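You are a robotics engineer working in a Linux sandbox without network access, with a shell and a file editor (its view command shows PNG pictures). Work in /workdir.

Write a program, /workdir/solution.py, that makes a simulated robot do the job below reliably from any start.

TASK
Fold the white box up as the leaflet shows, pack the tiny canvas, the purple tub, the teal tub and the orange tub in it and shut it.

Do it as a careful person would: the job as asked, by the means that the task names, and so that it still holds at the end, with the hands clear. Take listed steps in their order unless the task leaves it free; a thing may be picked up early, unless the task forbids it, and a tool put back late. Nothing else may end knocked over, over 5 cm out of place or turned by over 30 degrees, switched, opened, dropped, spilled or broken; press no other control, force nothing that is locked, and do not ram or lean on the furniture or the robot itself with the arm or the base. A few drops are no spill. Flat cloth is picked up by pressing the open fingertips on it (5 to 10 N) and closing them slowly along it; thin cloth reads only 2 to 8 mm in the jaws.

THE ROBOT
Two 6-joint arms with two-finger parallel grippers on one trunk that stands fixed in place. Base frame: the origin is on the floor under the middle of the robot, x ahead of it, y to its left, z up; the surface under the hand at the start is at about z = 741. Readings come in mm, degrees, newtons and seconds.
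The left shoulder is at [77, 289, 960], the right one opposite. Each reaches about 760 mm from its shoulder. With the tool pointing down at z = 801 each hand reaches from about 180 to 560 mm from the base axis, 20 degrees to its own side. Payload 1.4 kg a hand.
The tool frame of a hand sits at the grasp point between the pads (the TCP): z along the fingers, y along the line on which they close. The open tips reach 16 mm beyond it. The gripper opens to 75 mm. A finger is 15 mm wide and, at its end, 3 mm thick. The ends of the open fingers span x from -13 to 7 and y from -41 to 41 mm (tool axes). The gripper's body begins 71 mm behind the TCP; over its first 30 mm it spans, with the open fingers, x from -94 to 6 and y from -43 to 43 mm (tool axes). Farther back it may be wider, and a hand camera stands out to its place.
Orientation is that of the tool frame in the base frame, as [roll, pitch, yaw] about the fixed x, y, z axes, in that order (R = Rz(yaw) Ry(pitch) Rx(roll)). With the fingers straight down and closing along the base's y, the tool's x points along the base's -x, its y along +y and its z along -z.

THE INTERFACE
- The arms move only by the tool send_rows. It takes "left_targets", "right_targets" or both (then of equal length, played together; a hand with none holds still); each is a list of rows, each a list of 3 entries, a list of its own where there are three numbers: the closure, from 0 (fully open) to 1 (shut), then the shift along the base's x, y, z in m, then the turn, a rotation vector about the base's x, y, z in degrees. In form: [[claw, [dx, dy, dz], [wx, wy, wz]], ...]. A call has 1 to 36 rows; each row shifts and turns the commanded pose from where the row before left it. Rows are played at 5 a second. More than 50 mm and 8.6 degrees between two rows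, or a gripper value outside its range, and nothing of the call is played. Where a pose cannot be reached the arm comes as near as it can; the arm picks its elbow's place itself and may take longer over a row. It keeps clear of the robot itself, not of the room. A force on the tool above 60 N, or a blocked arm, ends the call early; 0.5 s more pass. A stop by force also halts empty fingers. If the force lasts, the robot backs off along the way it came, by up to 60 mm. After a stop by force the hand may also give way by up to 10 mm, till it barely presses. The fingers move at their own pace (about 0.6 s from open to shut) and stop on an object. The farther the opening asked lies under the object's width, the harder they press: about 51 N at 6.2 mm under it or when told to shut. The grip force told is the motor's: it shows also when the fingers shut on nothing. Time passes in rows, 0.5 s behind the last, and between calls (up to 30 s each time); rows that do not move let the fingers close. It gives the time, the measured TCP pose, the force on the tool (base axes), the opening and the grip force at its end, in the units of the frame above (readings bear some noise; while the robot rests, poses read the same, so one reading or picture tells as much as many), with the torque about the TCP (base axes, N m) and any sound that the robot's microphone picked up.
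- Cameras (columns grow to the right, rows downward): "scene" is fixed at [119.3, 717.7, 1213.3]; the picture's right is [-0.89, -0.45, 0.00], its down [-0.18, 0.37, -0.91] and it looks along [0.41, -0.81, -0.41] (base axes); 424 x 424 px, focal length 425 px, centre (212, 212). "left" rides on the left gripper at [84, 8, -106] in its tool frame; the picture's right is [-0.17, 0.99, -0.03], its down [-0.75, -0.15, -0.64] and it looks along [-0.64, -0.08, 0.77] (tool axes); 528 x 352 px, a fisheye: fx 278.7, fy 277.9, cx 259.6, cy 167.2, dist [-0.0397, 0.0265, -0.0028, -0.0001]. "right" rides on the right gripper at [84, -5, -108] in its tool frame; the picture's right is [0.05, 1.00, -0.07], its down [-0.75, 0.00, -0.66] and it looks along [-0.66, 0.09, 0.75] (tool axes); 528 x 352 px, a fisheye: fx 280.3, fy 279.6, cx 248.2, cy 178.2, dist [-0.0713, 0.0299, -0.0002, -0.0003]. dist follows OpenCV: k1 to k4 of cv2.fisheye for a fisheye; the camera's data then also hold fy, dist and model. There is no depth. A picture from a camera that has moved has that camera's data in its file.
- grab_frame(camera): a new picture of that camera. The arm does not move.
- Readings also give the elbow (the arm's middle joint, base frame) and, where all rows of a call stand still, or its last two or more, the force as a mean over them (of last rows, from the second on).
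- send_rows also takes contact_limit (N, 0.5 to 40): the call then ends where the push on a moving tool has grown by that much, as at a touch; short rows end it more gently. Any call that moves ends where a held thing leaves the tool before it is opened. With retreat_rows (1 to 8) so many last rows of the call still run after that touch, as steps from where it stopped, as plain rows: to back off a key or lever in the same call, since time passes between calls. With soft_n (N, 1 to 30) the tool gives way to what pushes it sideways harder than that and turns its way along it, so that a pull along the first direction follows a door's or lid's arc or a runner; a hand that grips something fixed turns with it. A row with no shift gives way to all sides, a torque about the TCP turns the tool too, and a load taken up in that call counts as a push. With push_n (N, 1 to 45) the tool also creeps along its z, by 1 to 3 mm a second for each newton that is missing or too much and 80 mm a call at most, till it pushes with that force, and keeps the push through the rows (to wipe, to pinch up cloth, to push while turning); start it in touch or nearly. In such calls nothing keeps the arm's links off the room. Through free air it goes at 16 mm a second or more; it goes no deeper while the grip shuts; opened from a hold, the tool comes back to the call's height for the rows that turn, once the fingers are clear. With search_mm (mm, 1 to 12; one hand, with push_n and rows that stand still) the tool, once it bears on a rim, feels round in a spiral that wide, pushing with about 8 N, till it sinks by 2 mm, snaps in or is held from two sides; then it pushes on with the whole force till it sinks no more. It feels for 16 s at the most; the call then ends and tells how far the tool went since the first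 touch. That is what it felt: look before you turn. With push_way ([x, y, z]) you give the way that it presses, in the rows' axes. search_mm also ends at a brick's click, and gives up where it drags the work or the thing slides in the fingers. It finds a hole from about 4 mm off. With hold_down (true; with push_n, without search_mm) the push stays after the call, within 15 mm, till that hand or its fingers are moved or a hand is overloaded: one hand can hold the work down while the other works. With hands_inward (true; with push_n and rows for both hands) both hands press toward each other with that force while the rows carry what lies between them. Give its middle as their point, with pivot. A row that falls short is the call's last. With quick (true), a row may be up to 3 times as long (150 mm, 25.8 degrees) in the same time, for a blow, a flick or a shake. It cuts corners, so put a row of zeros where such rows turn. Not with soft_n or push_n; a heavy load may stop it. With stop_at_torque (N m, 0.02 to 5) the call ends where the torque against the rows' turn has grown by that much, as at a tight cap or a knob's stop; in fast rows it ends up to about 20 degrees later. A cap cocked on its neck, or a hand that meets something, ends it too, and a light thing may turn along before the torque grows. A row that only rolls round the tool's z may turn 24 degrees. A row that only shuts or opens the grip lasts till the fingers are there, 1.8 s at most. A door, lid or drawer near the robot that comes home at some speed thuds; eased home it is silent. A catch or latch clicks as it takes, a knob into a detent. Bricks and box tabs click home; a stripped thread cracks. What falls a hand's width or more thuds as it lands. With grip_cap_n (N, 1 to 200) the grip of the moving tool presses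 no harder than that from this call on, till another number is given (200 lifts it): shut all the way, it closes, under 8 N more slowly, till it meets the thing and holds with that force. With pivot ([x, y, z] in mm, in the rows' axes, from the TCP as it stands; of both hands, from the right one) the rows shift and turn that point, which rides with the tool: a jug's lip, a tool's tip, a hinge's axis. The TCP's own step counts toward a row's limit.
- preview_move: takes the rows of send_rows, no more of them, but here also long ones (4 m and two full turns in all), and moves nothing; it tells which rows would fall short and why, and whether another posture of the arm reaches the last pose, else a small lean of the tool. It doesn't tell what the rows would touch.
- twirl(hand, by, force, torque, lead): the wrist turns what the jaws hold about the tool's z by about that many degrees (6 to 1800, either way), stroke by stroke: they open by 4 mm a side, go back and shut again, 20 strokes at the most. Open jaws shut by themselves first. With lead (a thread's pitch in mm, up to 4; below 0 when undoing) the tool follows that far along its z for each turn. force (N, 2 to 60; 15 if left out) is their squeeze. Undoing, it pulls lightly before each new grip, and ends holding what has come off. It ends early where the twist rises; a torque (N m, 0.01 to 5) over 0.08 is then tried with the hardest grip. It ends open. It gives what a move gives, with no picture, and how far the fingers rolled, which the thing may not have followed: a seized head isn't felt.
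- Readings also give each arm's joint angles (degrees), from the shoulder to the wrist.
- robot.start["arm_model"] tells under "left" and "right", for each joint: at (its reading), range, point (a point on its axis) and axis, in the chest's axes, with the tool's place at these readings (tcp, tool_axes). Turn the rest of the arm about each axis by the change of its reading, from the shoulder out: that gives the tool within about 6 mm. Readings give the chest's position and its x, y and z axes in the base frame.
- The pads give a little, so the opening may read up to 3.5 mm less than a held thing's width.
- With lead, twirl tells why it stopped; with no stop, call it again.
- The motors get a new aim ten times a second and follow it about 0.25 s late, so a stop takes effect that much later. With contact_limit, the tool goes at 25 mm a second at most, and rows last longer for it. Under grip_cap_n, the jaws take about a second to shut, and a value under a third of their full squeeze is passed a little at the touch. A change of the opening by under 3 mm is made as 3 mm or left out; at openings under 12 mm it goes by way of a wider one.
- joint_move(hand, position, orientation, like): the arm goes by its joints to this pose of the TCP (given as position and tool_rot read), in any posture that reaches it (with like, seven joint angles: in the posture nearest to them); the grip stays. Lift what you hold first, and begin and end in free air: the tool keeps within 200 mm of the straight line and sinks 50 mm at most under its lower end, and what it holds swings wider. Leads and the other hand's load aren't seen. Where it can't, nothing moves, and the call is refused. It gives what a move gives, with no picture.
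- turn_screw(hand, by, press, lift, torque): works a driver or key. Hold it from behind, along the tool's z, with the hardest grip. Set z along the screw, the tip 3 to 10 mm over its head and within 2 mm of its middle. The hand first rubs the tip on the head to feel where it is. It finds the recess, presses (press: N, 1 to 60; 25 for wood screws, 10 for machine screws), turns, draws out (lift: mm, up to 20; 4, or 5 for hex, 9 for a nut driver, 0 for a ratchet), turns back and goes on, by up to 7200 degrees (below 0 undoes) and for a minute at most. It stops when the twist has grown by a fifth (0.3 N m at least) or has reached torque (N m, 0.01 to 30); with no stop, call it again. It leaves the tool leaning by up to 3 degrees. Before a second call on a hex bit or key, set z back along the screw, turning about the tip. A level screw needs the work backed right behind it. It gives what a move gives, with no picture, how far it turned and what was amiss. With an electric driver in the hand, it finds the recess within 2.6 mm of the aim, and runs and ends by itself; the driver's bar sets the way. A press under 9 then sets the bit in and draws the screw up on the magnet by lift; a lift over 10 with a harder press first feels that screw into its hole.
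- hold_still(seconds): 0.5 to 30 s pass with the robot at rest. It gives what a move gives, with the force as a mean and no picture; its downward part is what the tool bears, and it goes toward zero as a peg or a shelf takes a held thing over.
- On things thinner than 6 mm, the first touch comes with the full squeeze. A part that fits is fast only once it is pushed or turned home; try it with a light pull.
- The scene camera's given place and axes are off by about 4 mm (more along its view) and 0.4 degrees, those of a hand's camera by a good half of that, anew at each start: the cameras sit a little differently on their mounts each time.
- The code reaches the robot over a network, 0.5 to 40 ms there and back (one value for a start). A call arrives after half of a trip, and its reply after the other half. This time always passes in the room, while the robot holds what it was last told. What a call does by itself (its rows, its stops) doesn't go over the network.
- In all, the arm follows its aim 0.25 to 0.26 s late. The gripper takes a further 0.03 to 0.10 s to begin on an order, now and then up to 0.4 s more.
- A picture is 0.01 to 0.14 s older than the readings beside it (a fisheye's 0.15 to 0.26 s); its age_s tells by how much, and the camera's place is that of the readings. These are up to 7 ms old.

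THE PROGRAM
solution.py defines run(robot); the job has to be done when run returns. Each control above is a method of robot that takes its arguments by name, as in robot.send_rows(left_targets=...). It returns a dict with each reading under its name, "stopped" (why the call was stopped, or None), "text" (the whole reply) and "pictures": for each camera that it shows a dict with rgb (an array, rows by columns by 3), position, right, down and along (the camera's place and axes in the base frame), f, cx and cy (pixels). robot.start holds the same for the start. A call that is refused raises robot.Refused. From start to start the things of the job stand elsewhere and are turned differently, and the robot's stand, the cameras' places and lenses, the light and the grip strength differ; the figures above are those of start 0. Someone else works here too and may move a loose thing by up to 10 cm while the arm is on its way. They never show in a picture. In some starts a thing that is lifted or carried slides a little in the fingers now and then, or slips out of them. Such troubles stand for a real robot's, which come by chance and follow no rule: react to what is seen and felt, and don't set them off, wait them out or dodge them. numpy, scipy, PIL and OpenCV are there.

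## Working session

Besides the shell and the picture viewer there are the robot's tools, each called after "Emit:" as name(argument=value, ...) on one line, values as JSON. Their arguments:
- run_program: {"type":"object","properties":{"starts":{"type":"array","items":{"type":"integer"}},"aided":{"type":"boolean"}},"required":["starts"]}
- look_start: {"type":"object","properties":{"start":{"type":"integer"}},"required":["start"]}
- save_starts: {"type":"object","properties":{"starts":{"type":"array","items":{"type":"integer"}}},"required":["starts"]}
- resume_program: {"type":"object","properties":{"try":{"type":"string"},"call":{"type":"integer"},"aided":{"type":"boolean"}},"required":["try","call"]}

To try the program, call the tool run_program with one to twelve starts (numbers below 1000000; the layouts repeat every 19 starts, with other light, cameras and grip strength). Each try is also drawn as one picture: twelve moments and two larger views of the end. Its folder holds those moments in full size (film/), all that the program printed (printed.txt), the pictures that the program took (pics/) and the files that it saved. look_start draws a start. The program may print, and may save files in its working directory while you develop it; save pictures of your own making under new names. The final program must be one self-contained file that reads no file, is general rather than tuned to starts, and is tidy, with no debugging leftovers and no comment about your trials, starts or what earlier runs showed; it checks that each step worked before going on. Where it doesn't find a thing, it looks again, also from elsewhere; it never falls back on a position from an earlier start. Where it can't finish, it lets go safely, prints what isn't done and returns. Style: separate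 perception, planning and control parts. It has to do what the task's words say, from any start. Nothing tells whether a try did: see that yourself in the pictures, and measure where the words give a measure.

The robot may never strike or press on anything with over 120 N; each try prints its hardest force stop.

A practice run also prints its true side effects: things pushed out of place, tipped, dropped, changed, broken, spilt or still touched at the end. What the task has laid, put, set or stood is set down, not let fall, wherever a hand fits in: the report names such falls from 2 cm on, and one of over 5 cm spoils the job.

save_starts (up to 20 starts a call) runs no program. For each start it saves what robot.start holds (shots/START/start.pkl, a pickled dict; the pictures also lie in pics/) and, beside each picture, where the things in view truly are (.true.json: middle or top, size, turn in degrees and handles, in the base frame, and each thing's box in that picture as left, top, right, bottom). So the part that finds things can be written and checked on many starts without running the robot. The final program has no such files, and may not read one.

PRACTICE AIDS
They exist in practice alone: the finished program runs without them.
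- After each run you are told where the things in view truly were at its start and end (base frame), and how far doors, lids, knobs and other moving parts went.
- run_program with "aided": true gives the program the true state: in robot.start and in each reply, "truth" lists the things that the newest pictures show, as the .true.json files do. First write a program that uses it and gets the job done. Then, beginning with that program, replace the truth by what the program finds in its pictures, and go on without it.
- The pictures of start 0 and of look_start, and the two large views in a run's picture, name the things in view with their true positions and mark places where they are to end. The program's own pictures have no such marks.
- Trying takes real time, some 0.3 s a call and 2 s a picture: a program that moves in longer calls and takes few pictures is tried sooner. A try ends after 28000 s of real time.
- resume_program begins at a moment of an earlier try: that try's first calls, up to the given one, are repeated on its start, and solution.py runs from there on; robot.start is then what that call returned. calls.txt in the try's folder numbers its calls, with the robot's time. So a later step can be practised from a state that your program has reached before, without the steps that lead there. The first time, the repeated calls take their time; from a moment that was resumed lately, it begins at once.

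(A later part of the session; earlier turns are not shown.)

```bash
cd /workdir && cat src/f_things.py src/g_plan.py src/h_layout.py src/i_folds.py
```

```text
# ==================================================================== perception: table and things

CANVAS = 'tiny canvas'
LID_TINTS = {'purple tub': vec(0.8, 0.9), 'teal tub': vec(-1.1, 0.05), 'orange tub': vec(0.7, -1.0)}
THINGS = [CANVAS, *LID_TINTS]
SIZES = {CANVAS: vec(71, 50, 17), **dict.fromkeys(LID_TINTS, vec(43, 43, 30))}
Place = namedtuple('Place', 'p yaw')  # the middle of a thing's foot, and the azimuth of its length


def foot_outline(name, place):
    """Points round a thing's foot, for the largest of its kind."""
    ring = np.c_[cos(np.arange(0, 360, 15)), sin(np.arange(0, 360, 15)), np.zeros(24)]
    if name == CANVAS:
        ring /= abs(ring).max(1, keepdims=True)
    return place.p + ring * SIZES[name] * 0.54 @ rot_z(place.yaw).T


class Table:
    """The table's colour and extent, and what stands on it for good, from views of it with the flat blank."""

    def __init__(self, views, blank):
        self.level, under = blank.origin[2], footprint(blank)
        maps = [(view.name, *from_above(view, self.level)) for view in views]
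        self.card, self.wood = ({camera: np.median(np.vstack([colours[seen & part] for name, colours, seen in maps if name == camera]), 0)
                                 for camera in {view.name for view in views}}
                                for part in (distance_to(~under) > 8, abs(distance_to(under) - 24) < 16))
        count = sum(seen for _, _, seen in maps)
        share = sum(seen & self.is_wood(name, colours) for name, colours, seen in maps) / (count + 0.1)
        labels, _ = ndimage.label(ndimage.binary_opening((share > 0.72) & (distance_to(under) > 6), np.ones((5, 5))))
        self.edges = ConvexHull(GROUND[np.isin(labels, labels[(distance_to(under) < 16) & (labels > 0)])]).equations
        covered = (share < 0.3) & (count > 1) & (self.inside(GROUND - [150, 0]) > 30) & (distance_to(under) > 20)
        self.taken = ndimage.binary_dilation(ndimage.binary_opening(covered, np.ones((22, 30))), iterations=8, mask=covered)
        self.bare = (distance_to((share > 0.6) | under) < 40) & (self.inside(GROUND) > 0)
        foot = ground_at(self.level)[self.taken & ~ndimage.binary_erosion(self.taken, border_value=1)][::3]
        self.walls = np.vstack([foot + vec(0.3, 0, 1) * height for height in range(0, 280, 25)])  # the leaflet leans back

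    def is_wood(self, camera, colours):
        wood, card = self.wood[camera], self.card[camera]
        light = colours.sum(-1) / wood.sum()
        return (norm(tint(colours) - tint(wood)) < 0.45 * norm(tint(wood) - tint(card)) + 0.02) & (light > 0.35) & (light < 1.8)

    def inside(self, points):
        """How far points lie from the table's edge."""
        return -(points[..., :2] @ self.edges[:, :2].T + self.edges[:, 2]).max(-1)

    def likeness(self, name, camera, colours, cell):
        """From 0 to 1, how much colours look like the top of a thing rather than like wood or card."""
        tints, wood = tint(colours) - tint(self.card[camera]), tint(self.wood[camera]) - tint(self.card[camera])
        light = colours.max(-1) / (cv2.blur(colours.max(-1), (int(100 / cell),) * 2) + 10)
        lit = np.clip((light - (0.6 if name in (CANVAS, 'orange tub') else 0.2)) * 5, 0, 1)
        if name == CANVAS:
            return np.clip(1.3 - norm(tints) / norm(wood), 0, 1) * lit
        lid = LID_TINTS[name]
        part = np.minimum(*((tints - other) @ (lid - other) / norm(lid - other) ** 2 for other in (wood, 0 * wood)))
        return np.clip(part * 2.5 - 0.5, 0, 1) * lit


def find_thing(name, views, table, box, near=None, span=60):
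    """Looks for a thing's top, near a point or all over the table. Gives its place, or None."""
    cell = 3.0 if near is None else 1.0
    low, high = (vec(150, -640), vec(850, 520)) if near is None else (near[:2] - span - 45, near[:2] + span + 45)
    plane = np.stack(np.meshgrid(*(np.arange(a, b, cell) for a, b in zip(low, high)), table.level + SIZES[name][2], indexing='ij'), -1)[:, :, 0]
    plane[..., 2] -= 5 * (name != CANVAS)
    likeness, slopes, weights = 0, 0, 1e-6
    for view in views:
        colours, coarse = sample(view.smooth, view.project(plane)), plane[1::3, 1::3]
        seen = view.sees(coarse)
        seen[seen] = ~box.hides(coarse[seen], view.p)
        sharpness = (view.p[2] - table.level) / 300 * (300 / norm(plane - view.p)) ** 2
        weight = ndimage.minimum_filter(cv2.resize(seen.astype(np.uint8), plane.shape[1::-1]), 3) * sharpness
        slope = np.dstack(np.gradient(cv2.GaussianBlur(np.log(colours[..., 2] + 30), (0, 0), 1), cell))
        slopes = slopes + weight[..., None] * slope / (norm(slope)[..., None] + 0.015)
        likeness, weights = likeness + weight * table.likeness(name, view.name, colours, cell), weights + weight
    likeness, slopes = likeness / (weights + 0.03), slopes / (weights[..., None] + 0.03)
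    if name == CANVAS:
        score, index, yaw = best_rectangle(likeness, slopes, SIZES[name][:2] / cell, 2.5 * cell)
    else:
        match = cv2.GaussianBlur(likeness, (0, 0), 11 / cell) - cv2.GaussianBlur(likeness, (0, 0), 30 / cell)
        score, index, yaw = match.max() / 0.6, np.unravel_index(match.argmax(), match.shape), 0.0
    place = Place(vec(*plane[index][:2], table.level), yaw)
    find_thing.score = score
    if near is None:
        return find_thing(name, views, table, box, place.p, 12)
    return place if score > 0.5 else None


def best_rectangle(likeness, slopes, size, step):
    """The score, cell and azimuth of the rectangle that is brighter than its surroundings along all four edges."""
    best, reach = (-1.0,), int(size[0] * 0.7)
    filled, slopes = cv2.blur(likeness, (int(size[1] * 0.7),) * 2), slopes.astype(np.float32)
    offsets = np.dstack(np.mgrid[-reach:reach + 1, -reach:reach + 1])
    for yaw, scale in product(np.arange(0, 180, step), (0.92, 0.97, 1.02, 1.07)):
        edges = []
        for k in range(4):
            out, along = rot_z(yaw + 90 * k)[:2, :2].T
            line = np.clip(1.2 - abs(offsets @ out - size[k % 2] * scale / 2), 0, 1) * (abs(offsets @ along) < size[1 - k % 2] * 0.42)
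            edges.append(cv2.filter2D(slopes @ np.float32(-out), -1, line / line.sum(), borderType=cv2.BORDER_CONSTANT))
        match = filled * (0.5 * np.mean(edges, 0) + np.min(edges, 0))
        best = max(best, (match.max(), np.unravel_index(match.argmax(), match.shape), yaw))
    return best


class World:
    """What is known of the table and the things on it."""

    def __init__(self):
        self.box, self.table, self.things = None, None, {}

    @property
    def level(self):
        return self.box.origin[2]

    def obstacles(self, without=None):
        points = self.box.points()
        things = [foot_outline(name, place) + Z * SIZES[name][2] for name, place in self.things.items() if name != without]
        return np.vstack([points[points[:, 2] > self.level + 8][::2], *things, *([self.table.walls] if self.table else [])])


# ======================================================================================== planning

BODY = vec(160, 785, 860)  # the robot's own shelf: how far ahead it reaches, and between which heights


def capsule_gap(a, b):
    return (segment_distance(a[:, None, :3], a[:, None, 3:6], b[:, :3], b[:, 3:6]) - a[:, None, 6] - b[:, 6]).min()


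def body_gap(capsules):
    points = np.linspace(capsules[:, :3], capsules[:, 3:6], 5)
    height = np.maximum(np.maximum(BODY[1] - points[..., 2], points[..., 2] - BODY[2]), 0)
    return (np.hypot(np.maximum(points[..., 0] - BODY[0], 0), height) - capsules[:, 6]).min()


def point_gap(capsules, points):
    along, to = capsules[:, 3:6] - capsules[:, :3], points[:, None] - capsules[:, :3]
    part = np.clip((to * along).sum(-1) / ((along * along).sum(-1) + 1e-9), 0, 1)
    return (norm(to - part[..., None] * along) - capsules[:, 6]).min(initial=99.0)


def lowest(capsules):
    return (np.minimum(capsules[:, 2], capsules[:, 5]) - capsules[:, 6]).min()


class Space:
    """The room that one hand has, between the robot itself, the table and what stands on it."""

    def __init__(self, hands, hand, obstacles, level, load=None, alone=False):
        self.arm, self.obstacles, self.level, self.load = hands.arms[hand], obstacles, level, load
        other = hands.arms[OTHER[hand]]
        poses = [rest_pose(other, level)] if alone else [hands.aim(OTHER[hand]), hands.pose(OTHER[hand])]
        self.other = np.vstack([other.own_bulk(pose) for pose in poses])

    def freedom(self, pose):
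        """How far a pose is from the joints' limits, the robot's body and its other arm; below 0 it can't be had."""
        asked = Pose(*self.arm.nominal(pose.p, pose.R, 2), pose.gap)
        capsules = self.arm.capsules(asked)
        return min(capsule_gap(capsules, self.other) - 5, body_gap(capsules) - 3, (self.arm.margin(asked.p, asked.R) - 1) * 10)

    def fit(self, pose):
        """The room for a hand at work, whose fingers may come close to things."""
        capsules = self.arm.capsules(pose)
        return min(self.freedom(pose), point_gap(capsules[:6], self.obstacles) + 2, point_gap(capsules[6:], self.obstacles) - 4)

    def room(self, pose):
        """The room for a hand on its way, with what it holds."""
        capsules = self.arm.capsules(pose)
        load = [np.r_[np.tile(pose.p + pose.R @ self.load[:3], 2), self.load[3]]] if self.load is not None else []
        return min(self.freedom(pose), point_gap(np.vstack([capsules, *load]), self.obstacles) - 12, lowest(capsules) - self.level - 12)

    def joint_way(self, start, goal):
        first, last = self.arm.joints(start.p, start.R), self.arm.joints(goal.p, goal.R)
        count = int(max(norm(goal.p - start.p) / 35, abs(last - first).max() / 7, norm(turn_of(goal.R @ start.R.T)) / 7)) + 1
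        return [Pose(*self.arm.chain(q)[:2], goal.gap) for q in np.linspace(first, last, count + 1)[1:]]

    def way(self, start, goal):
        """Poses that lead up, across and down to the goal, and how much room they leave."""
        chance, arm, best = np.random.default_rng(0), self.arm, (None, -np.inf)
        for attempt in range(100):
            if attempt < 4:
                heights = [max(start.p[2], goal.p[2]) + 25 * attempt] * 2 if attempt else [start.p[2], goal.p[2]]
            else:
                heights = self.level + chance.uniform(85, 130 + 2 * attempt, 2)
            up, over = (arm.raised(pose, z - pose.p[2]) if z > pose.p[2] else pose for pose, z in zip((start, goal), heights))
            stops = []
            if attempt > 7 and attempt % 4:
                aside = chance.normal(size=(2, 3)) * [50, 60, 20] + vec(-15, 110 * arm.side, 15)
                stops = [shifted(pose, shift) for pose, shift in zip([[up], [over], [up, over]][attempt % 4 - 1], aside)]
            elif attempt > 7:
                q = (arm.joints(up.p, up.R) + arm.joints(over.p, over.R)) / 2 + chance.normal([-15, -10, 0, 0, 0, 0], [15, 12, 12, 15, 15, 30])
                stops = [Pose(*arm.chain(np.clip(q, arm.LIMITS[:, 0] + 6, arm.LIMITS[:, 1] - 6))[:2], goal.gap)]
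            if any(arm.margin(pose.p, pose.R) < 4 for pose in stops):
                continue
            way = [up]
            for pose in stops + [over]:
                way += self.joint_way(way[-1], pose)
            room = min(self.freedom(pose) for pose in between(start, up, 25) + between(goal, over, 25))
            for pose in way + [up._replace(gap=goal.gap)]:
                room = min(room, self.room(pose)) if room > best[1] else room
            if room > best[1]:
                best = way + [goal], room
            if room > 0:
                break
        return best


def rest_pose(arm, level):
    return Pose(vec(340, 380 * arm.side, level + 170), tool(-20 * arm.side, 15), OPEN)


def roomiest(rate, options, enough):
    """The first option that rates well enough, or else the best one; with its rating."""
    best = None, -np.inf
    for option in options:
        best = max(best, (option, rate(option)), key=lambda pair: pair[1])
        if best[1] >= enough:
            break
    return best


def watch_poses(target, heading, distance):
    """Poses from which the hand's camera has a point in view, just in front of the fingertips."""
    for turn, lean, more in product((0, 20, -20, 45, -45), (25, 12, 35), (0, 70, -50)):
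        R = tool(heading + turn, lean)
        yield Pose(target - R @ (vec(84, 0, -107) + vec(-0.5, 0, 0.866) * (distance + more)), R, OPEN)


# ==================================================================== planning: places and carrying

MIDDLE = vec(0, -65, 0)  # of the flat blank
# Round the box at its work place: the room that the hands need, and where the things go inside it.
WORK_ZONE = ConvexHull([(-200, -410), (80, -410), (170, -275), (170, 100), (90, 300), (-200, 300)]).equations
SLOTS = dict(zip(THINGS, [(26, -29), (32, 32), (-32, 32), (-44, -28)]))
OPEN_TRAY = {**dict.fromkeys(NAMES[1:], 90.0), 'back': 30.0, 'lid': 0.0, 'flap': 60.0}
# Ways to hold a thing, by growing reach: the tool's lean, and how far the fingertips go past the thing's middle.
HOLDS = [(0, 0), (12, 2), (24, 4), (36, 6), (45, 6), (50, 4), (53, -2)]
Carry = namedtuple('Carry', 'cost name hand take put goal')


def work_place(table):
    """Where the box is best folded: in easy reach of both hands, on the table and clear of the leaflet."""
    def cost(box):
        near_edges = box.points(['near side', 'near wing'])
        leaflet = distance_to(table.taken)[footprint(box)].min() if table.taken.any() else 100
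        return 0.4 * abs(box.origin[0] - 370) + max(0, -10 - table.inside(near_edges).min()) + max(0, 75 - leaflet)

    return min((Box((x, 65, table.level), 0) for x in range(365, 396, 5)), key=cost)


def part_way(box, goal, part):
    yaw = box.yaw + wrap(goal.yaw - box.yaw) * part
    return box.moved(box.at(*MIDDLE) * (1 - part) + goal.at(*MIDDLE) * part - rot_z(yaw) @ MIDDLE, yaw)


def drawings(box, goal):
    """Ways to take a side wall by its upper edge and draw the box toward a goal: hand, wall, poses, the box then."""
    walls = [name for name in ('near side', 'far side') if box.angles[name] > 50]
    for part, lean, y, wall, hand, heading in product((1, 0.6, 0.3), (0, 20), (-20, -50, 30), walls, HANDS, (-90, 90)):
        def holding(box, gap):
            return Pose(box.on(wall, (PANELS[wall].outward[0] * 136, y, CARD / 2)), box.tool(heading, lean), gap)

        boxes = [part_way(box, goal, part * share) for share in np.linspace(0, 1, 5)]
        upright = [box.folded({wall: 89}) for box in boxes]
        yield hand, wall, [holding(box, 50), holding(upright[0], 20), *(holding(box, 0) for box in upright)], boxes[-1]


def grips(arm, name, place, hold):
    """Poses that hold a thing at a place, the likeliest first. The canvas turns a little to suit the fingers."""
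    lean, past = hold
    if name == CANVAS:
        ahead = arm.azimuth(place.p) + wrap(place.yaw - arm.azimuth(place.p), 180)
        headings, height, gap = [ahead + turn for turn in (0, 180, 8, -8, 16, -16)], 5, OPEN
    else:
        headings, height, gap = [arm.azimuth(place.p) + turn for turn in sorted(range(-105, 106, 15), key=abs)], 8, 64
    poses = [tips_at(place.p + vec(cos(heading) * past, sin(heading) * past, height), tool(heading, lean), gap) for heading in headings]
    return [pose for pose in poses if arm.reaches(pose)]


def backed(pose, distance=55.0):
    """The pose from which the fingers go straight in."""
    return shifted(pose, unit(Z * 0.3 - pose.R[:, 2]) * distance)


def lifted(pose):
    return shifted(pose, vec(*-pose.R[:2, 2] * 8, 18))


def plan_carry(spaces, name, place, goals, holds=HOLDS):
    """The easiest way to bring a thing to one of the goals, which come in the order of preference; or None."""
    plans = []
    for (hand, space), hold in product(spaces.items(), holds):
        if any(plan.cost < hold[0] * 0.1 for plan in plans):
            continue
        take, room = roomiest(lambda pose: min(space.fit(backed(pose, d)) for d in (0, 25, 55)), grips(space.arm, name, place, hold), 6)
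        for goal in goals if room > -4 else []:
            if norm((goal.p - space.arm.base)[:2]) > 520 + 4 * hold[0]:
                continue
            puts = [pose._replace(gap=SIZES[name][1] + 14) for pose in grips(space.arm, name, goal, hold)
                    if name != CANVAS or abs(pose.R[:, 1] @ rot_z(goal.yaw)[:, 0]) < 0.01]
            put, more = roomiest(lambda pose: min(space.fit(shifted(pose, Z * z)) for z in (0, 25, 80)), puts, 4)
            if more > -2:
                detour = norm(goal.p - place.p) - norm(goals[0].p - place.p)
                plans.append(Carry(hold[0] * 0.1 + detour * 0.02 + max(0, 6 - room) + max(0, 4 - more), name, hand, take, put, goal))
                break
    return min(plans, key=lambda plan: plan.cost, default=None)


class Parking:
    """Where things can wait while the box is drawn to its work place and folded there."""

    def __init__(self, world, work, arms):
        self.world, self.work, self.arms = world, work, arms
        swept = np.any([footprint(part_way(world.box, work, part)) for part in np.linspace(0, 1, 9)], 0)
        zone = (work.local(ground_at(0))[..., :2] @ WORK_ZONE[:, :2].T + WORK_ZONE[:, 2]).max(-1)
        self.clear = np.minimum(distance_to(swept) - 12, zone).astype(np.float32)

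    def allows(self, name, place, spare=0.0):
        return sample(self.clear, cell_of(foot_outline(name, place))).min() > spare

    def places(self, name, relay=False):
        """Free places that a hand reaches with little lean, the nearest first; for a relay, that both hands reach."""
        table, things = self.world.table, self.world.things
        free = (distance_to(~table.bare) > 50) & (distance_to(table.taken) > 80) & (abs(GROUND[..., 1] + 130) < 410)
        points = ground_at(table.level)[::3, ::3][free[::3, ::3]]
        distances = np.array([norm((points - arm.base)[:, :2]) for arm in self.arms])
        easy = (distances.max(0) < 560 if relay else distances.min(0) < 565) & (points[:, 0] > 290)
        for other in things.keys() - {name}:
            easy &= norm(points - things[other].p) > 42 + (SIZES[name][0] + SIZES[other][0]) / 2
        places = [Place(p, self.arms[k].azimuth(p)) for p, k in zip(points[easy], distances.argmin(0)[easy])]
        return sorted((place for place in places if relay or self.allows(name, place, 8)), key=lambda place: norm(place.p - things[name].p))


# ================================================================================ planning: folding

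PIN_FORCE = 18.0
# A panel that one hand folds alone, that hand, which way it faces along the crease, and where on the crease.
Stance = namedtuple('Stance', 'name hand facing along')
STANCES = {stance[0]: Stance(*stance) for stance in (
    ('far side', 'left', -90, -20), ('near side', 'left', 90, 20), ('top', 'left', -90, -35),
    ('far wing', 'right', 90, 16), ('near wing', 'right', -90, -16), ('flap', 'right', 90, 0))}
WIDTHS = {'far side': 52.0, 'near side': 52.0, 'top': 54.3, 'far wing': 45.3, 'near wing': 45.3, 'flap': 45.2}


class Astride:
    """One fingertip pins the card down, `inset` behind a crease, while the other finger takes the panel up and over."""

    def __init__(self, arm, box, stance, inset):
        self.arm, self.inset, self.facing, self.width = arm, inset, stance.facing, WIDTHS[stance.name]
        crease, axis = box.hinge(stance.name)
        self.outward = unit(np.cross(Z, axis))
        self.pin = vec(*(crease + axis * stance.along - self.outward * (inset + FINGER_END))[:2], box.origin[2] + CARD)

    def pose(self, lean, gap, force=0.0, share=0.0, squeeze=0.0):
        """The hand rolled about its pinning tip; `share` of its force bears on the other tip."""
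        azimuth, across = atan2(self.outward[1], self.outward[0]), self.outward * cos(lean) + Z * sin(lean)
        R = tool(azimuth + self.facing, lean, azimuth)
        pose = Pose(self.pin + across * (FINGER_END + gap / 2) - R[:, 2] * TIP_REACH, R, gap - squeeze)
        return self.arm.pressing(pose, -Z * force, self.pin + across * gap * share) if force else pose

    def polar(self, angle, radius):
        """The distance and elevation, from the pin, of a point on the panel's outer face."""
        out = self.inset + FINGER_END + radius * cos(angle) + CARD / 2 * sin(angle)
        up = radius * sin(angle) - CARD / 2 * (1 + cos(angle))
        return np.hypot(out, up), atan2(up, out)

    def pry(self, top):
        """The ways up and back down for a panel that lies flat, held by its cut edge alone."""
        gap = self.width + self.inset
        return ([self.pose(lean, gap, PIN_FORCE, squeeze=3) for lean in np.linspace(0, top, 7)],
                [self.pose(top, gap + 8, PIN_FORCE), self.pose(top * 0.6, 70, PIN_FORCE), self.pose(4, OPEN, PIN_FORCE)])

    def stroke(self, start, goal):
        """The ways over and back for a panel that stands open, and the angle that it gets to."""
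        most_lean = next((lean for lean in range(56, 28, -4) if all(
            self.arm.reaches(self.pose(lean, gap, PIN_FORCE), 3) for gap in (30, 60))), 28)
        height = self.polar(start, self.width)[0] * sin(self.polar(start, self.width)[1])
        over, reached, lean, gap = [], start, 0.0, 70.0
        for angle in np.arange(start, min(goal, 150), 6.0):
            distance, elevation = self.polar(angle, self.width)
            depth = min(height - np.clip((angle - max(start, 50)) / 3.5, 0, 9), distance)
            roll = elevation - np.degrees(np.arcsin(depth / distance))
            if roll > most_lean or angle > 90 + roll:
                break
            reached, lean, gap = angle, roll, np.sqrt(distance ** 2 - depth ** 2) - FINGER_END
            over.append(self.pose(lean, gap, PIN_FORCE, squeeze=np.clip((70 - angle) / 10, 0, 3)))
        if 84 + lean < reached < goal:  # the panel lies along the finger, whose tip now pushes it on
            radius = (self.inset + FINGER_END) * sin(max(lean, 8))
            for angle in np.linspace(reached, goal, 5)[1:]:
                distance, lean = self.polar(angle, radius)
                reached, gap = angle, distance - FINGER_END
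                over.append(self.pose(lean, gap, PIN_FORCE + 3, (angle - 90) / 230))
        back = np.linspace((max(lean, 30), min(gap + 4, OPEN)), (20, OPEN), 6)
        return over, [self.pose(*step, PIN_FORCE) for step in back] + [self.pose(1, OPEN, PIN_FORCE)], reached


def springs_back_to(angle):
    return 0.58 * (angle - 12)


def side_pose(box, name, angle):
    """Shut fingertips on the outer face of a side wall."""
    side = PANELS[name].outward[0]
    point = box.at(side * (86 + 42 * cos(angle) + 4 * sin(angle)), 25, CARD / 2 + 42 * sin(angle) - cos(angle))
    return tips_at(point, box.tool(-90, 8 * (side < 0), 0), 0)


def ear_pose(box, name, gap, angles):
    """The fingers on either side of an ear's upper edge."""
    side, end = np.sign(PANELS[name].pivot[:2])
    box = box.folded(angles)
    return Pose(box.on(name, (side * 136.8, end * 110, CARD / 2)), box.tool(side * end * (max(box.angles[name], 35) - 90), 12 * (side > 0), 0), gap)


def beyond_wall(end, wall, panel, radius):
    """The y and z of a fingertip on the panel that follows the front wall (`end` 1) or the back wall (-1)."""
    slope, top = wall + panel, 4.6 * (end > 0)
    return vec(end * (79.7 + 52 * cos(wall) + top * cos(wall + 12) + radius * cos(slope) + 2 * sin(slope)),
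               CARD / 2 + 52 * sin(wall) + top * sin(wall + 12) + radius * sin(slope) - cos(slope))


# Stations of a fingertip that pushes a wall up and the panel beyond it over: their two angles, the tip's
# distance from the crease, the tool's lean, the fingers' gap, and the push along the box's y and z.
ROLLING = [(3, 55, 31, 40, 0, -2, 0.5), (25, 52, 33, 40, 0, -1.5, 0.3), (50, 52, 33, 35, 0, -1.7, 0),
           (72, 52, 33, 25, 30, -1.5, -0.8), (88, 52, 33, 15, 55, -1.3, -1.3), (90, 60, 33, 5, 55, -1.3, -2.5),
           (90, 68, 33, 0, 55, -1, -3), (90, 77, 33, 0, 55, -0.5, -3), (90, 88, 33, 0, 55, -0.3, -3.5),
           (90, 100, 33, 0, 50, 0, -3.5), (90, 112, 33, 0, 45, 0.3, -3.5), (90, 125, 33, 0, 36, 0.5, -4),
           (90, 140, 33, 0, 26, 0.5, -3)]
RAISING = [(25, 8, 122, 48, 0, 0.7, 0.3), (45, 8, 118, 45, 0, 0.7, 0.3), (70, 8, 118, 35, 0, 0.7, 0.3),
           (90, 8, 118, 30, 0, 0.7, 0.3), (70, 5, 118, 35, 0, 0, 0), (45, 5, 118, 45, 0, 0, 0), (18, 5, 118, 48, 0, 0, 0)]
SWINGING = [(40, 5, 115, 48, 0, 0.5, 0.3), (60, 8, 100, 45, 30, 1, 0.3), (80, 10, 70, 45, 60, 1.3, -0.3),
            (90, 14, 52, 45, 60, 2, -0.8), (91, 25, 50, 45, 60, 2, -1.5), (91, 38, 50, 45, 60, 2, -1.5),
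            (91, 52, 50, 45, 60, 1.5, -2)]
TUCKING = [(92, 62, 50, 35, 54, 3, -1), (92, 71, 50, 30, 54, 3, -2), (91, 80, 50, 25, 54, 3, -2)]
CLOSING = [(91, 86, 50, 20, 54, 1, -4), (91, 91, 50, 15, 53, 1, -8)]
```

```bash
cd /workdir && sed -n 1,260p src/j_job.py
```

```text
# ========================================================================================= the job

TABLE_LEVEL = 741.0  # about; the cameras tell the true height
CAMERAS = (*HANDS, 'scene')


class Worker:
    """The moves and looks that all steps share."""

    def __init__(self, robot):
        self.robot, self.hands, self.world = robot, Hands(robot), World()
        self.arms, self.calibration, self.work = self.hands.arms, Calibration(self.hands), None

    def view(self, camera):
        return View(camera, self.robot.grab_frame(camera=camera)['pictures'][camera], self.hands)

    def space(self, hand, without=None, **options):
        return Space(self.hands, hand, self.world.obstacles(without), self.world.level, **options)

    def travel(self, hand, goal, rest=1, **options):
        way, room = self.space(hand, **options).way(self.hands.aim(hand), goal)
        if room < -6:
            raise Trouble(f'there is no free way for the {hand} hand')
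        self.hands.move(hand, *way, step=45, rest=rest)

    def rest(self, hand):
        goal = rest_pose(self.arms[hand], self.world.level)
        if norm(goal.p - self.hands.aim(hand).p) > 20:
            self.travel(hand, goal, rest=0)

    def watch(self, hand, target, heading=None, distance=450):
        """Aims a hand's camera at a point, from that hand's own side unless a heading is given."""
        heading = -90 * self.arms[hand].side if heading is None else heading
        self.travel(hand, roomiest(self.space(hand).room, watch_poses(target, heading, distance), 15)[0])

    def survey(self, hand, expected=None):
        """Measures the box, as `hand` will meet it. The panels in `expected` have been moved, to about these angles."""
        views = [self.view(camera) for camera in (hand, OTHER[hand], 'scene')]
        found = track(views, self.world.box.folded(expected or {}), expected or ())
        if found.support < 0.45 or found.count < 40:
            raise Trouble('the box is not where it was')
        tips = self.hands.pose(hand).p
        slip = found.views[0].p + found.views[0].R @ views[0].R.T @ (tips - views[0].p) - tips
        self.world.box = found.box.moved(found.box.origin - slip * [1, 1, 0], found.box.yaw)
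        return self.world.box

    def press(self, hand, pose, force):
        """Sets the fingertips on the card and keeps them pressing."""
        hover = shifted(pose, Z * 6)
        self.travel(hand, hover)
        self.hands.settle(hand, hover, within=1.5)
        touching = shifted(self.hands.aim(hand), -Z * 6)
        self.hands.move(hand, touching, self.arms[hand].pressing(touching, -Z * force), step=5, rest=2)

    def hold_down(self, hand, x, y, lean):
        box = self.world.box
        self.press(hand, tips_at(box.at(x, y, CARD), box.tool(0, lean, -90 * self.arms[hand].side), 0), 15)

    def lift_off(self, hand, height=30):
        pose = self.hands.pose(hand)._replace(gap=self.hands.aim(hand).gap)
        self.hands.move(hand, *(shifted(pose, Z * z) for z in (0, 4, 12, height)))

    def look_from(self, hand, pose):
        """A view from a pose, which also serves the calibration; none if the hand can't get there."""
        space = self.space(hand)
        way, room = space.way(self.hands.aim(hand), pose) if space.room(pose) > 0 else (None, -1)
        if room < 0:
            return []
        self.hands.move(hand, *way, step=45, rest=2)
        view = self.view(hand)
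        self.calibration.add(view)
        return [view]

    def look_round(self):
        """Finds the blank, the table and the things, and learns the errors of the arms."""
        views = [View(camera, picture, self.hands) for camera, picture in self.robot.start['pictures'].items()]
        self.calibration.blanks.append(find_blank(views, TABLE_LEVEL))
        for view in views:
            self.calibration.add(view)
        self.world.box = self.calibration.solve()
        for x, y, z, heading, lean in ((380, 110, 200, 0, 15), (340, 170, 170, -90, -10), (420, 150, 170, -130, -10),
                                       (400, 200, 110, -20, 35), (380, 330, 190, -20, 15)):
            for hand, arm in self.arms.items():
                views += self.look_from(hand, Pose(vec(x, y * arm.side, self.world.level + z), tool(heading * arm.side, lean), OPEN))
        views.append(self.view('scene'))
        self.calibration.add(views[-1])
        self.world.box = self.calibration.solve()
        for view in views:
            view.locate(self.hands)
        self.world.table = Table(views, self.world.box)
        self.work = work_place(self.world.table)
        for name in THINGS:
            place = find_thing(name, views, self.world.table, self.world.box)
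            if place:
                self.world.things[name] = place

    def calibrate(self):
        """Refines the arms' errors in the postures that the folding takes."""
        box = self.world.box
        self.calibration.blanks.append(box)
        for hand, arm in self.arms.items():
            self.rest(OTHER[hand])
            for x, y, z, heading, lean, toward in ((0, 150, 70, 0, 35, -90), (40, 120, 85, -90, 35, 0), (-50, 140, 85, -90, 28, 180),
                                                   (0, 130, 50, -90, 0, 0), (-10, 70, 75, 0, 20, 90), (0, 30, 70, 60, 0, 0)):
                self.look_from(hand, Pose(box.at(x, MIDDLE[1] + y * arm.side, z), box.tool(heading * arm.side, lean, toward * arm.side), OPEN))
        self.world.box = self.calibration.solve()


class Carrier(Worker):
    """The steps that move the things and the box about."""

    def search(self, name):
        """Looks all over the table for a thing, from ever new places."""
        views = []
        for x, y in ((560, 130), (420, 300), (380, 40), (620, 330), (420, 480)):
            for hand, arm in self.arms.items():
                target = vec(x, y * arm.side, self.world.level)
                self.rest(OTHER[hand])
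                self.watch(hand, target, arm.azimuth(target), 300)
                views.append(self.view(hand))
            views.append(self.view('scene'))
            place = find_thing(name, views, self.world.table, self.world.box)
            if place:
                self.world.things[name] = place
                return
        raise Trouble(f'the {name} is nowhere to be seen')

    def locate(self, name, hand):
        """Looks at a thing with a hand's camera, and tells whether it is where it was thought to be."""
        was = self.world.things[name]
        now = find_thing(name, [self.view(hand)], self.world.table, self.world.box, was.p, 35)
        if now is None:
            self.search(name)
            return False
        self.world.things[name] = now
        return norm(now.p - was.p) < 16 and (name != CANVAS or abs(wrap(now.yaw - was.yaw, 180)) < 12)

    def plan(self, name, goals, holds=HOLDS):
        spaces = {hand: self.space(hand, name, alone=True) for hand in HANDS}
        return plan_carry(spaces, name, self.world.things[name], goals, holds)

    def carry(self, plan):
        """Picks a thing up and sets it down. If it has gone or slips, finds it anew and leaves it at that."""
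        _, name, hand, take, put, goal = plan
        hands, things, was = self.hands, self.world.things, self.world.things[name]
        self.rest(OTHER[hand])
        self.travel(hand, backed(take), rest=2, without=name)
        if not self.locate(name, hand):
            return
        take = shifted(turned(take, was.p, Z * wrap(things[name].yaw - was.yaw, 180) * (name == CANVAS)), (things[name].p - was.p) * [1, 1, 0])
        take = next(pose for pose in [take, *between(take, plan.take, 2)] if self.arms[hand].reaches(pose))
        for pose in (backed(take, 35), take):
            hands.approach(hand, pose)
        hands.grip(hand, 0, rest=5, grip_cap_n=18)
        if self.holds(hand):
            load = np.r_[(things[name].p + Z * 18 - take.p) @ take.R, SIZES[name][0] / 2 + 2]
            hands.move(hand, lifted(take)._replace(gap=0), step=12)
            self.travel(hand, shifted(put, Z * 16)._replace(gap=0), without=name, load=load)
        if self.holds(hand):
            for z in (8, 0):
                hands.approach(hand, shifted(put, Z * z)._replace(gap=0))
            things[name] = goal
        gap = min(hands.read(hand).gap + 14, OPEN) if self.holds(hand) else put.gap
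        hands.grip(hand, gap, grip_cap_n=200)
        hands.move(hand, backed(hands.aim(hand), 70), step=25)
        hands.grip(hand, OPEN)
        self.locate(name, hand)

    def holds(self, hand):
        return self.hands.read(hand).gap > 12

    def is_parked(self, name, parking):
        place = self.world.things[name]
        obstacles = np.vstack([self.world.obstacles(name), self.work.folded(OPEN_TRAY).points()[::2]])
        spaces = {hand: Space(self.hands, hand, obstacles[obstacles[:, 2] > self.world.level + 8], self.world.level, alone=True) for hand in HANDS}
        return parking.allows(name, place) and plan_carry(spaces, name, place, [self.slot(name, self.work)], HOLDS[:3])

    def slot(self, name, box):
        return Place(box.at(*SLOTS[name], CARD), box.yaw)

    def make_room(self):
        """Brings the things out of the box's way and into easy reach."""
        for name in THINGS:
            if name not in self.world.things:
                self.search(name)
        parking = Parking(self.world, self.work, list(self.arms.values()))
        for _ in range(12):
            waiting = [name for name in THINGS if not self.is_parked(name, parking)]
            if not waiting:
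                return
            plans = [self.plan(name, parking.places(name)) for name in waiting]
            if not any(plans):
                plans = [self.plan(name, parking.places(name, relay=True)) for name in waiting]
            if not any(plans):
                break
            self.carry(min(filter(None, plans), key=lambda plan: plan.cost))
        raise Trouble(f'the {waiting[0]} could not be moved')

    def is_placed(self, within=12):
        box = self.world.box
        return norm(box.at(*MIDDLE) - self.work.at(*MIDDLE)) + 3 * abs(wrap(box.yaw - self.work.yaw)) < within

    def draw_box(self):
        """Draws the box to its work place by a side wall."""
        hands = self.hands
        for _ in range(5):
            if self.is_placed():
                return
            spaces = {hand: self.space(hand, alone=True) for hand in HANDS}
            (hand, wall, poses, drawn), _ = roomiest(lambda way: min(spaces[way[0]].freedom(shifted(pose, Z * z)) for pose in way[2] for z in (0, 35)),
                                                     drawings(self.world.box, self.work), 8)
            self.rest(OTHER[hand])
            self.travel(hand, shifted(poses[0], Z * 30))
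            hands.move(hand, *poses[:3], step=12, rest=2, grip_cap_n=200)
            hands.move(hand, *(shifted(pose, Z * 2) for pose in poses[2:]), step=15, rest=1)
            hands.settle(hand, shifted(poses[-1], Z * 2), within=2)
            hands.grip(hand, 50)
            hands.rise(hand, 35)
            hands.grip(hand, OPEN)
            self.world.box = drawn
            self.watch(OTHER[hand], drawn.origin)
            self.survey(hand, {wall: drawn.angles[wall]})
        raise Trouble('the box could not be drawn to its work place')

    def is_packed(self, name):
        x, y, _ = self.world.box.local(foot_outline(name, self.world.things[name])).T
        return abs(x).max() < 77 and -75 < y.min() and y.max() < 64

    def pack(self):
        self.rest('right')
        self.watch('left', self.world.box.origin, distance=330)
        self.survey('left')
        for _ in range(12):
            name = next((name for name in THINGS if not self.is_packed(name)), None)
            if name is None:
                return
            plan = (self.plan(name, [self.slot(name, self.world.box)])
                    or self.plan(name, Parking(self.world, self.world.box, list(self.arms.values())).places(name)))
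            if plan is None:
                break
            self.carry(plan)
        raise Trouble(f'the {name} could not be put into the box')


class Folder(Carrier):
    """The steps that fold the card."""

    def opening(self, name):
        angles = self.world.box.angles
        return angles[name] + (angles['inner'] if name == 'top' else 0)

    def crease(self, stance, goal, enough):
        """Folds a panel one-handed, toward `goal` degrees, till it rests at `enough`."""
        name, hand, width = stance.name, stance.hand, WIDTHS[stance.name]
        hands, arm, moving = self.hands, self.arms[hand], 'inner' if name == 'top' else name
        for attempt in range(10):
            angle = self.opening(name)
            if angle >= enough:
```

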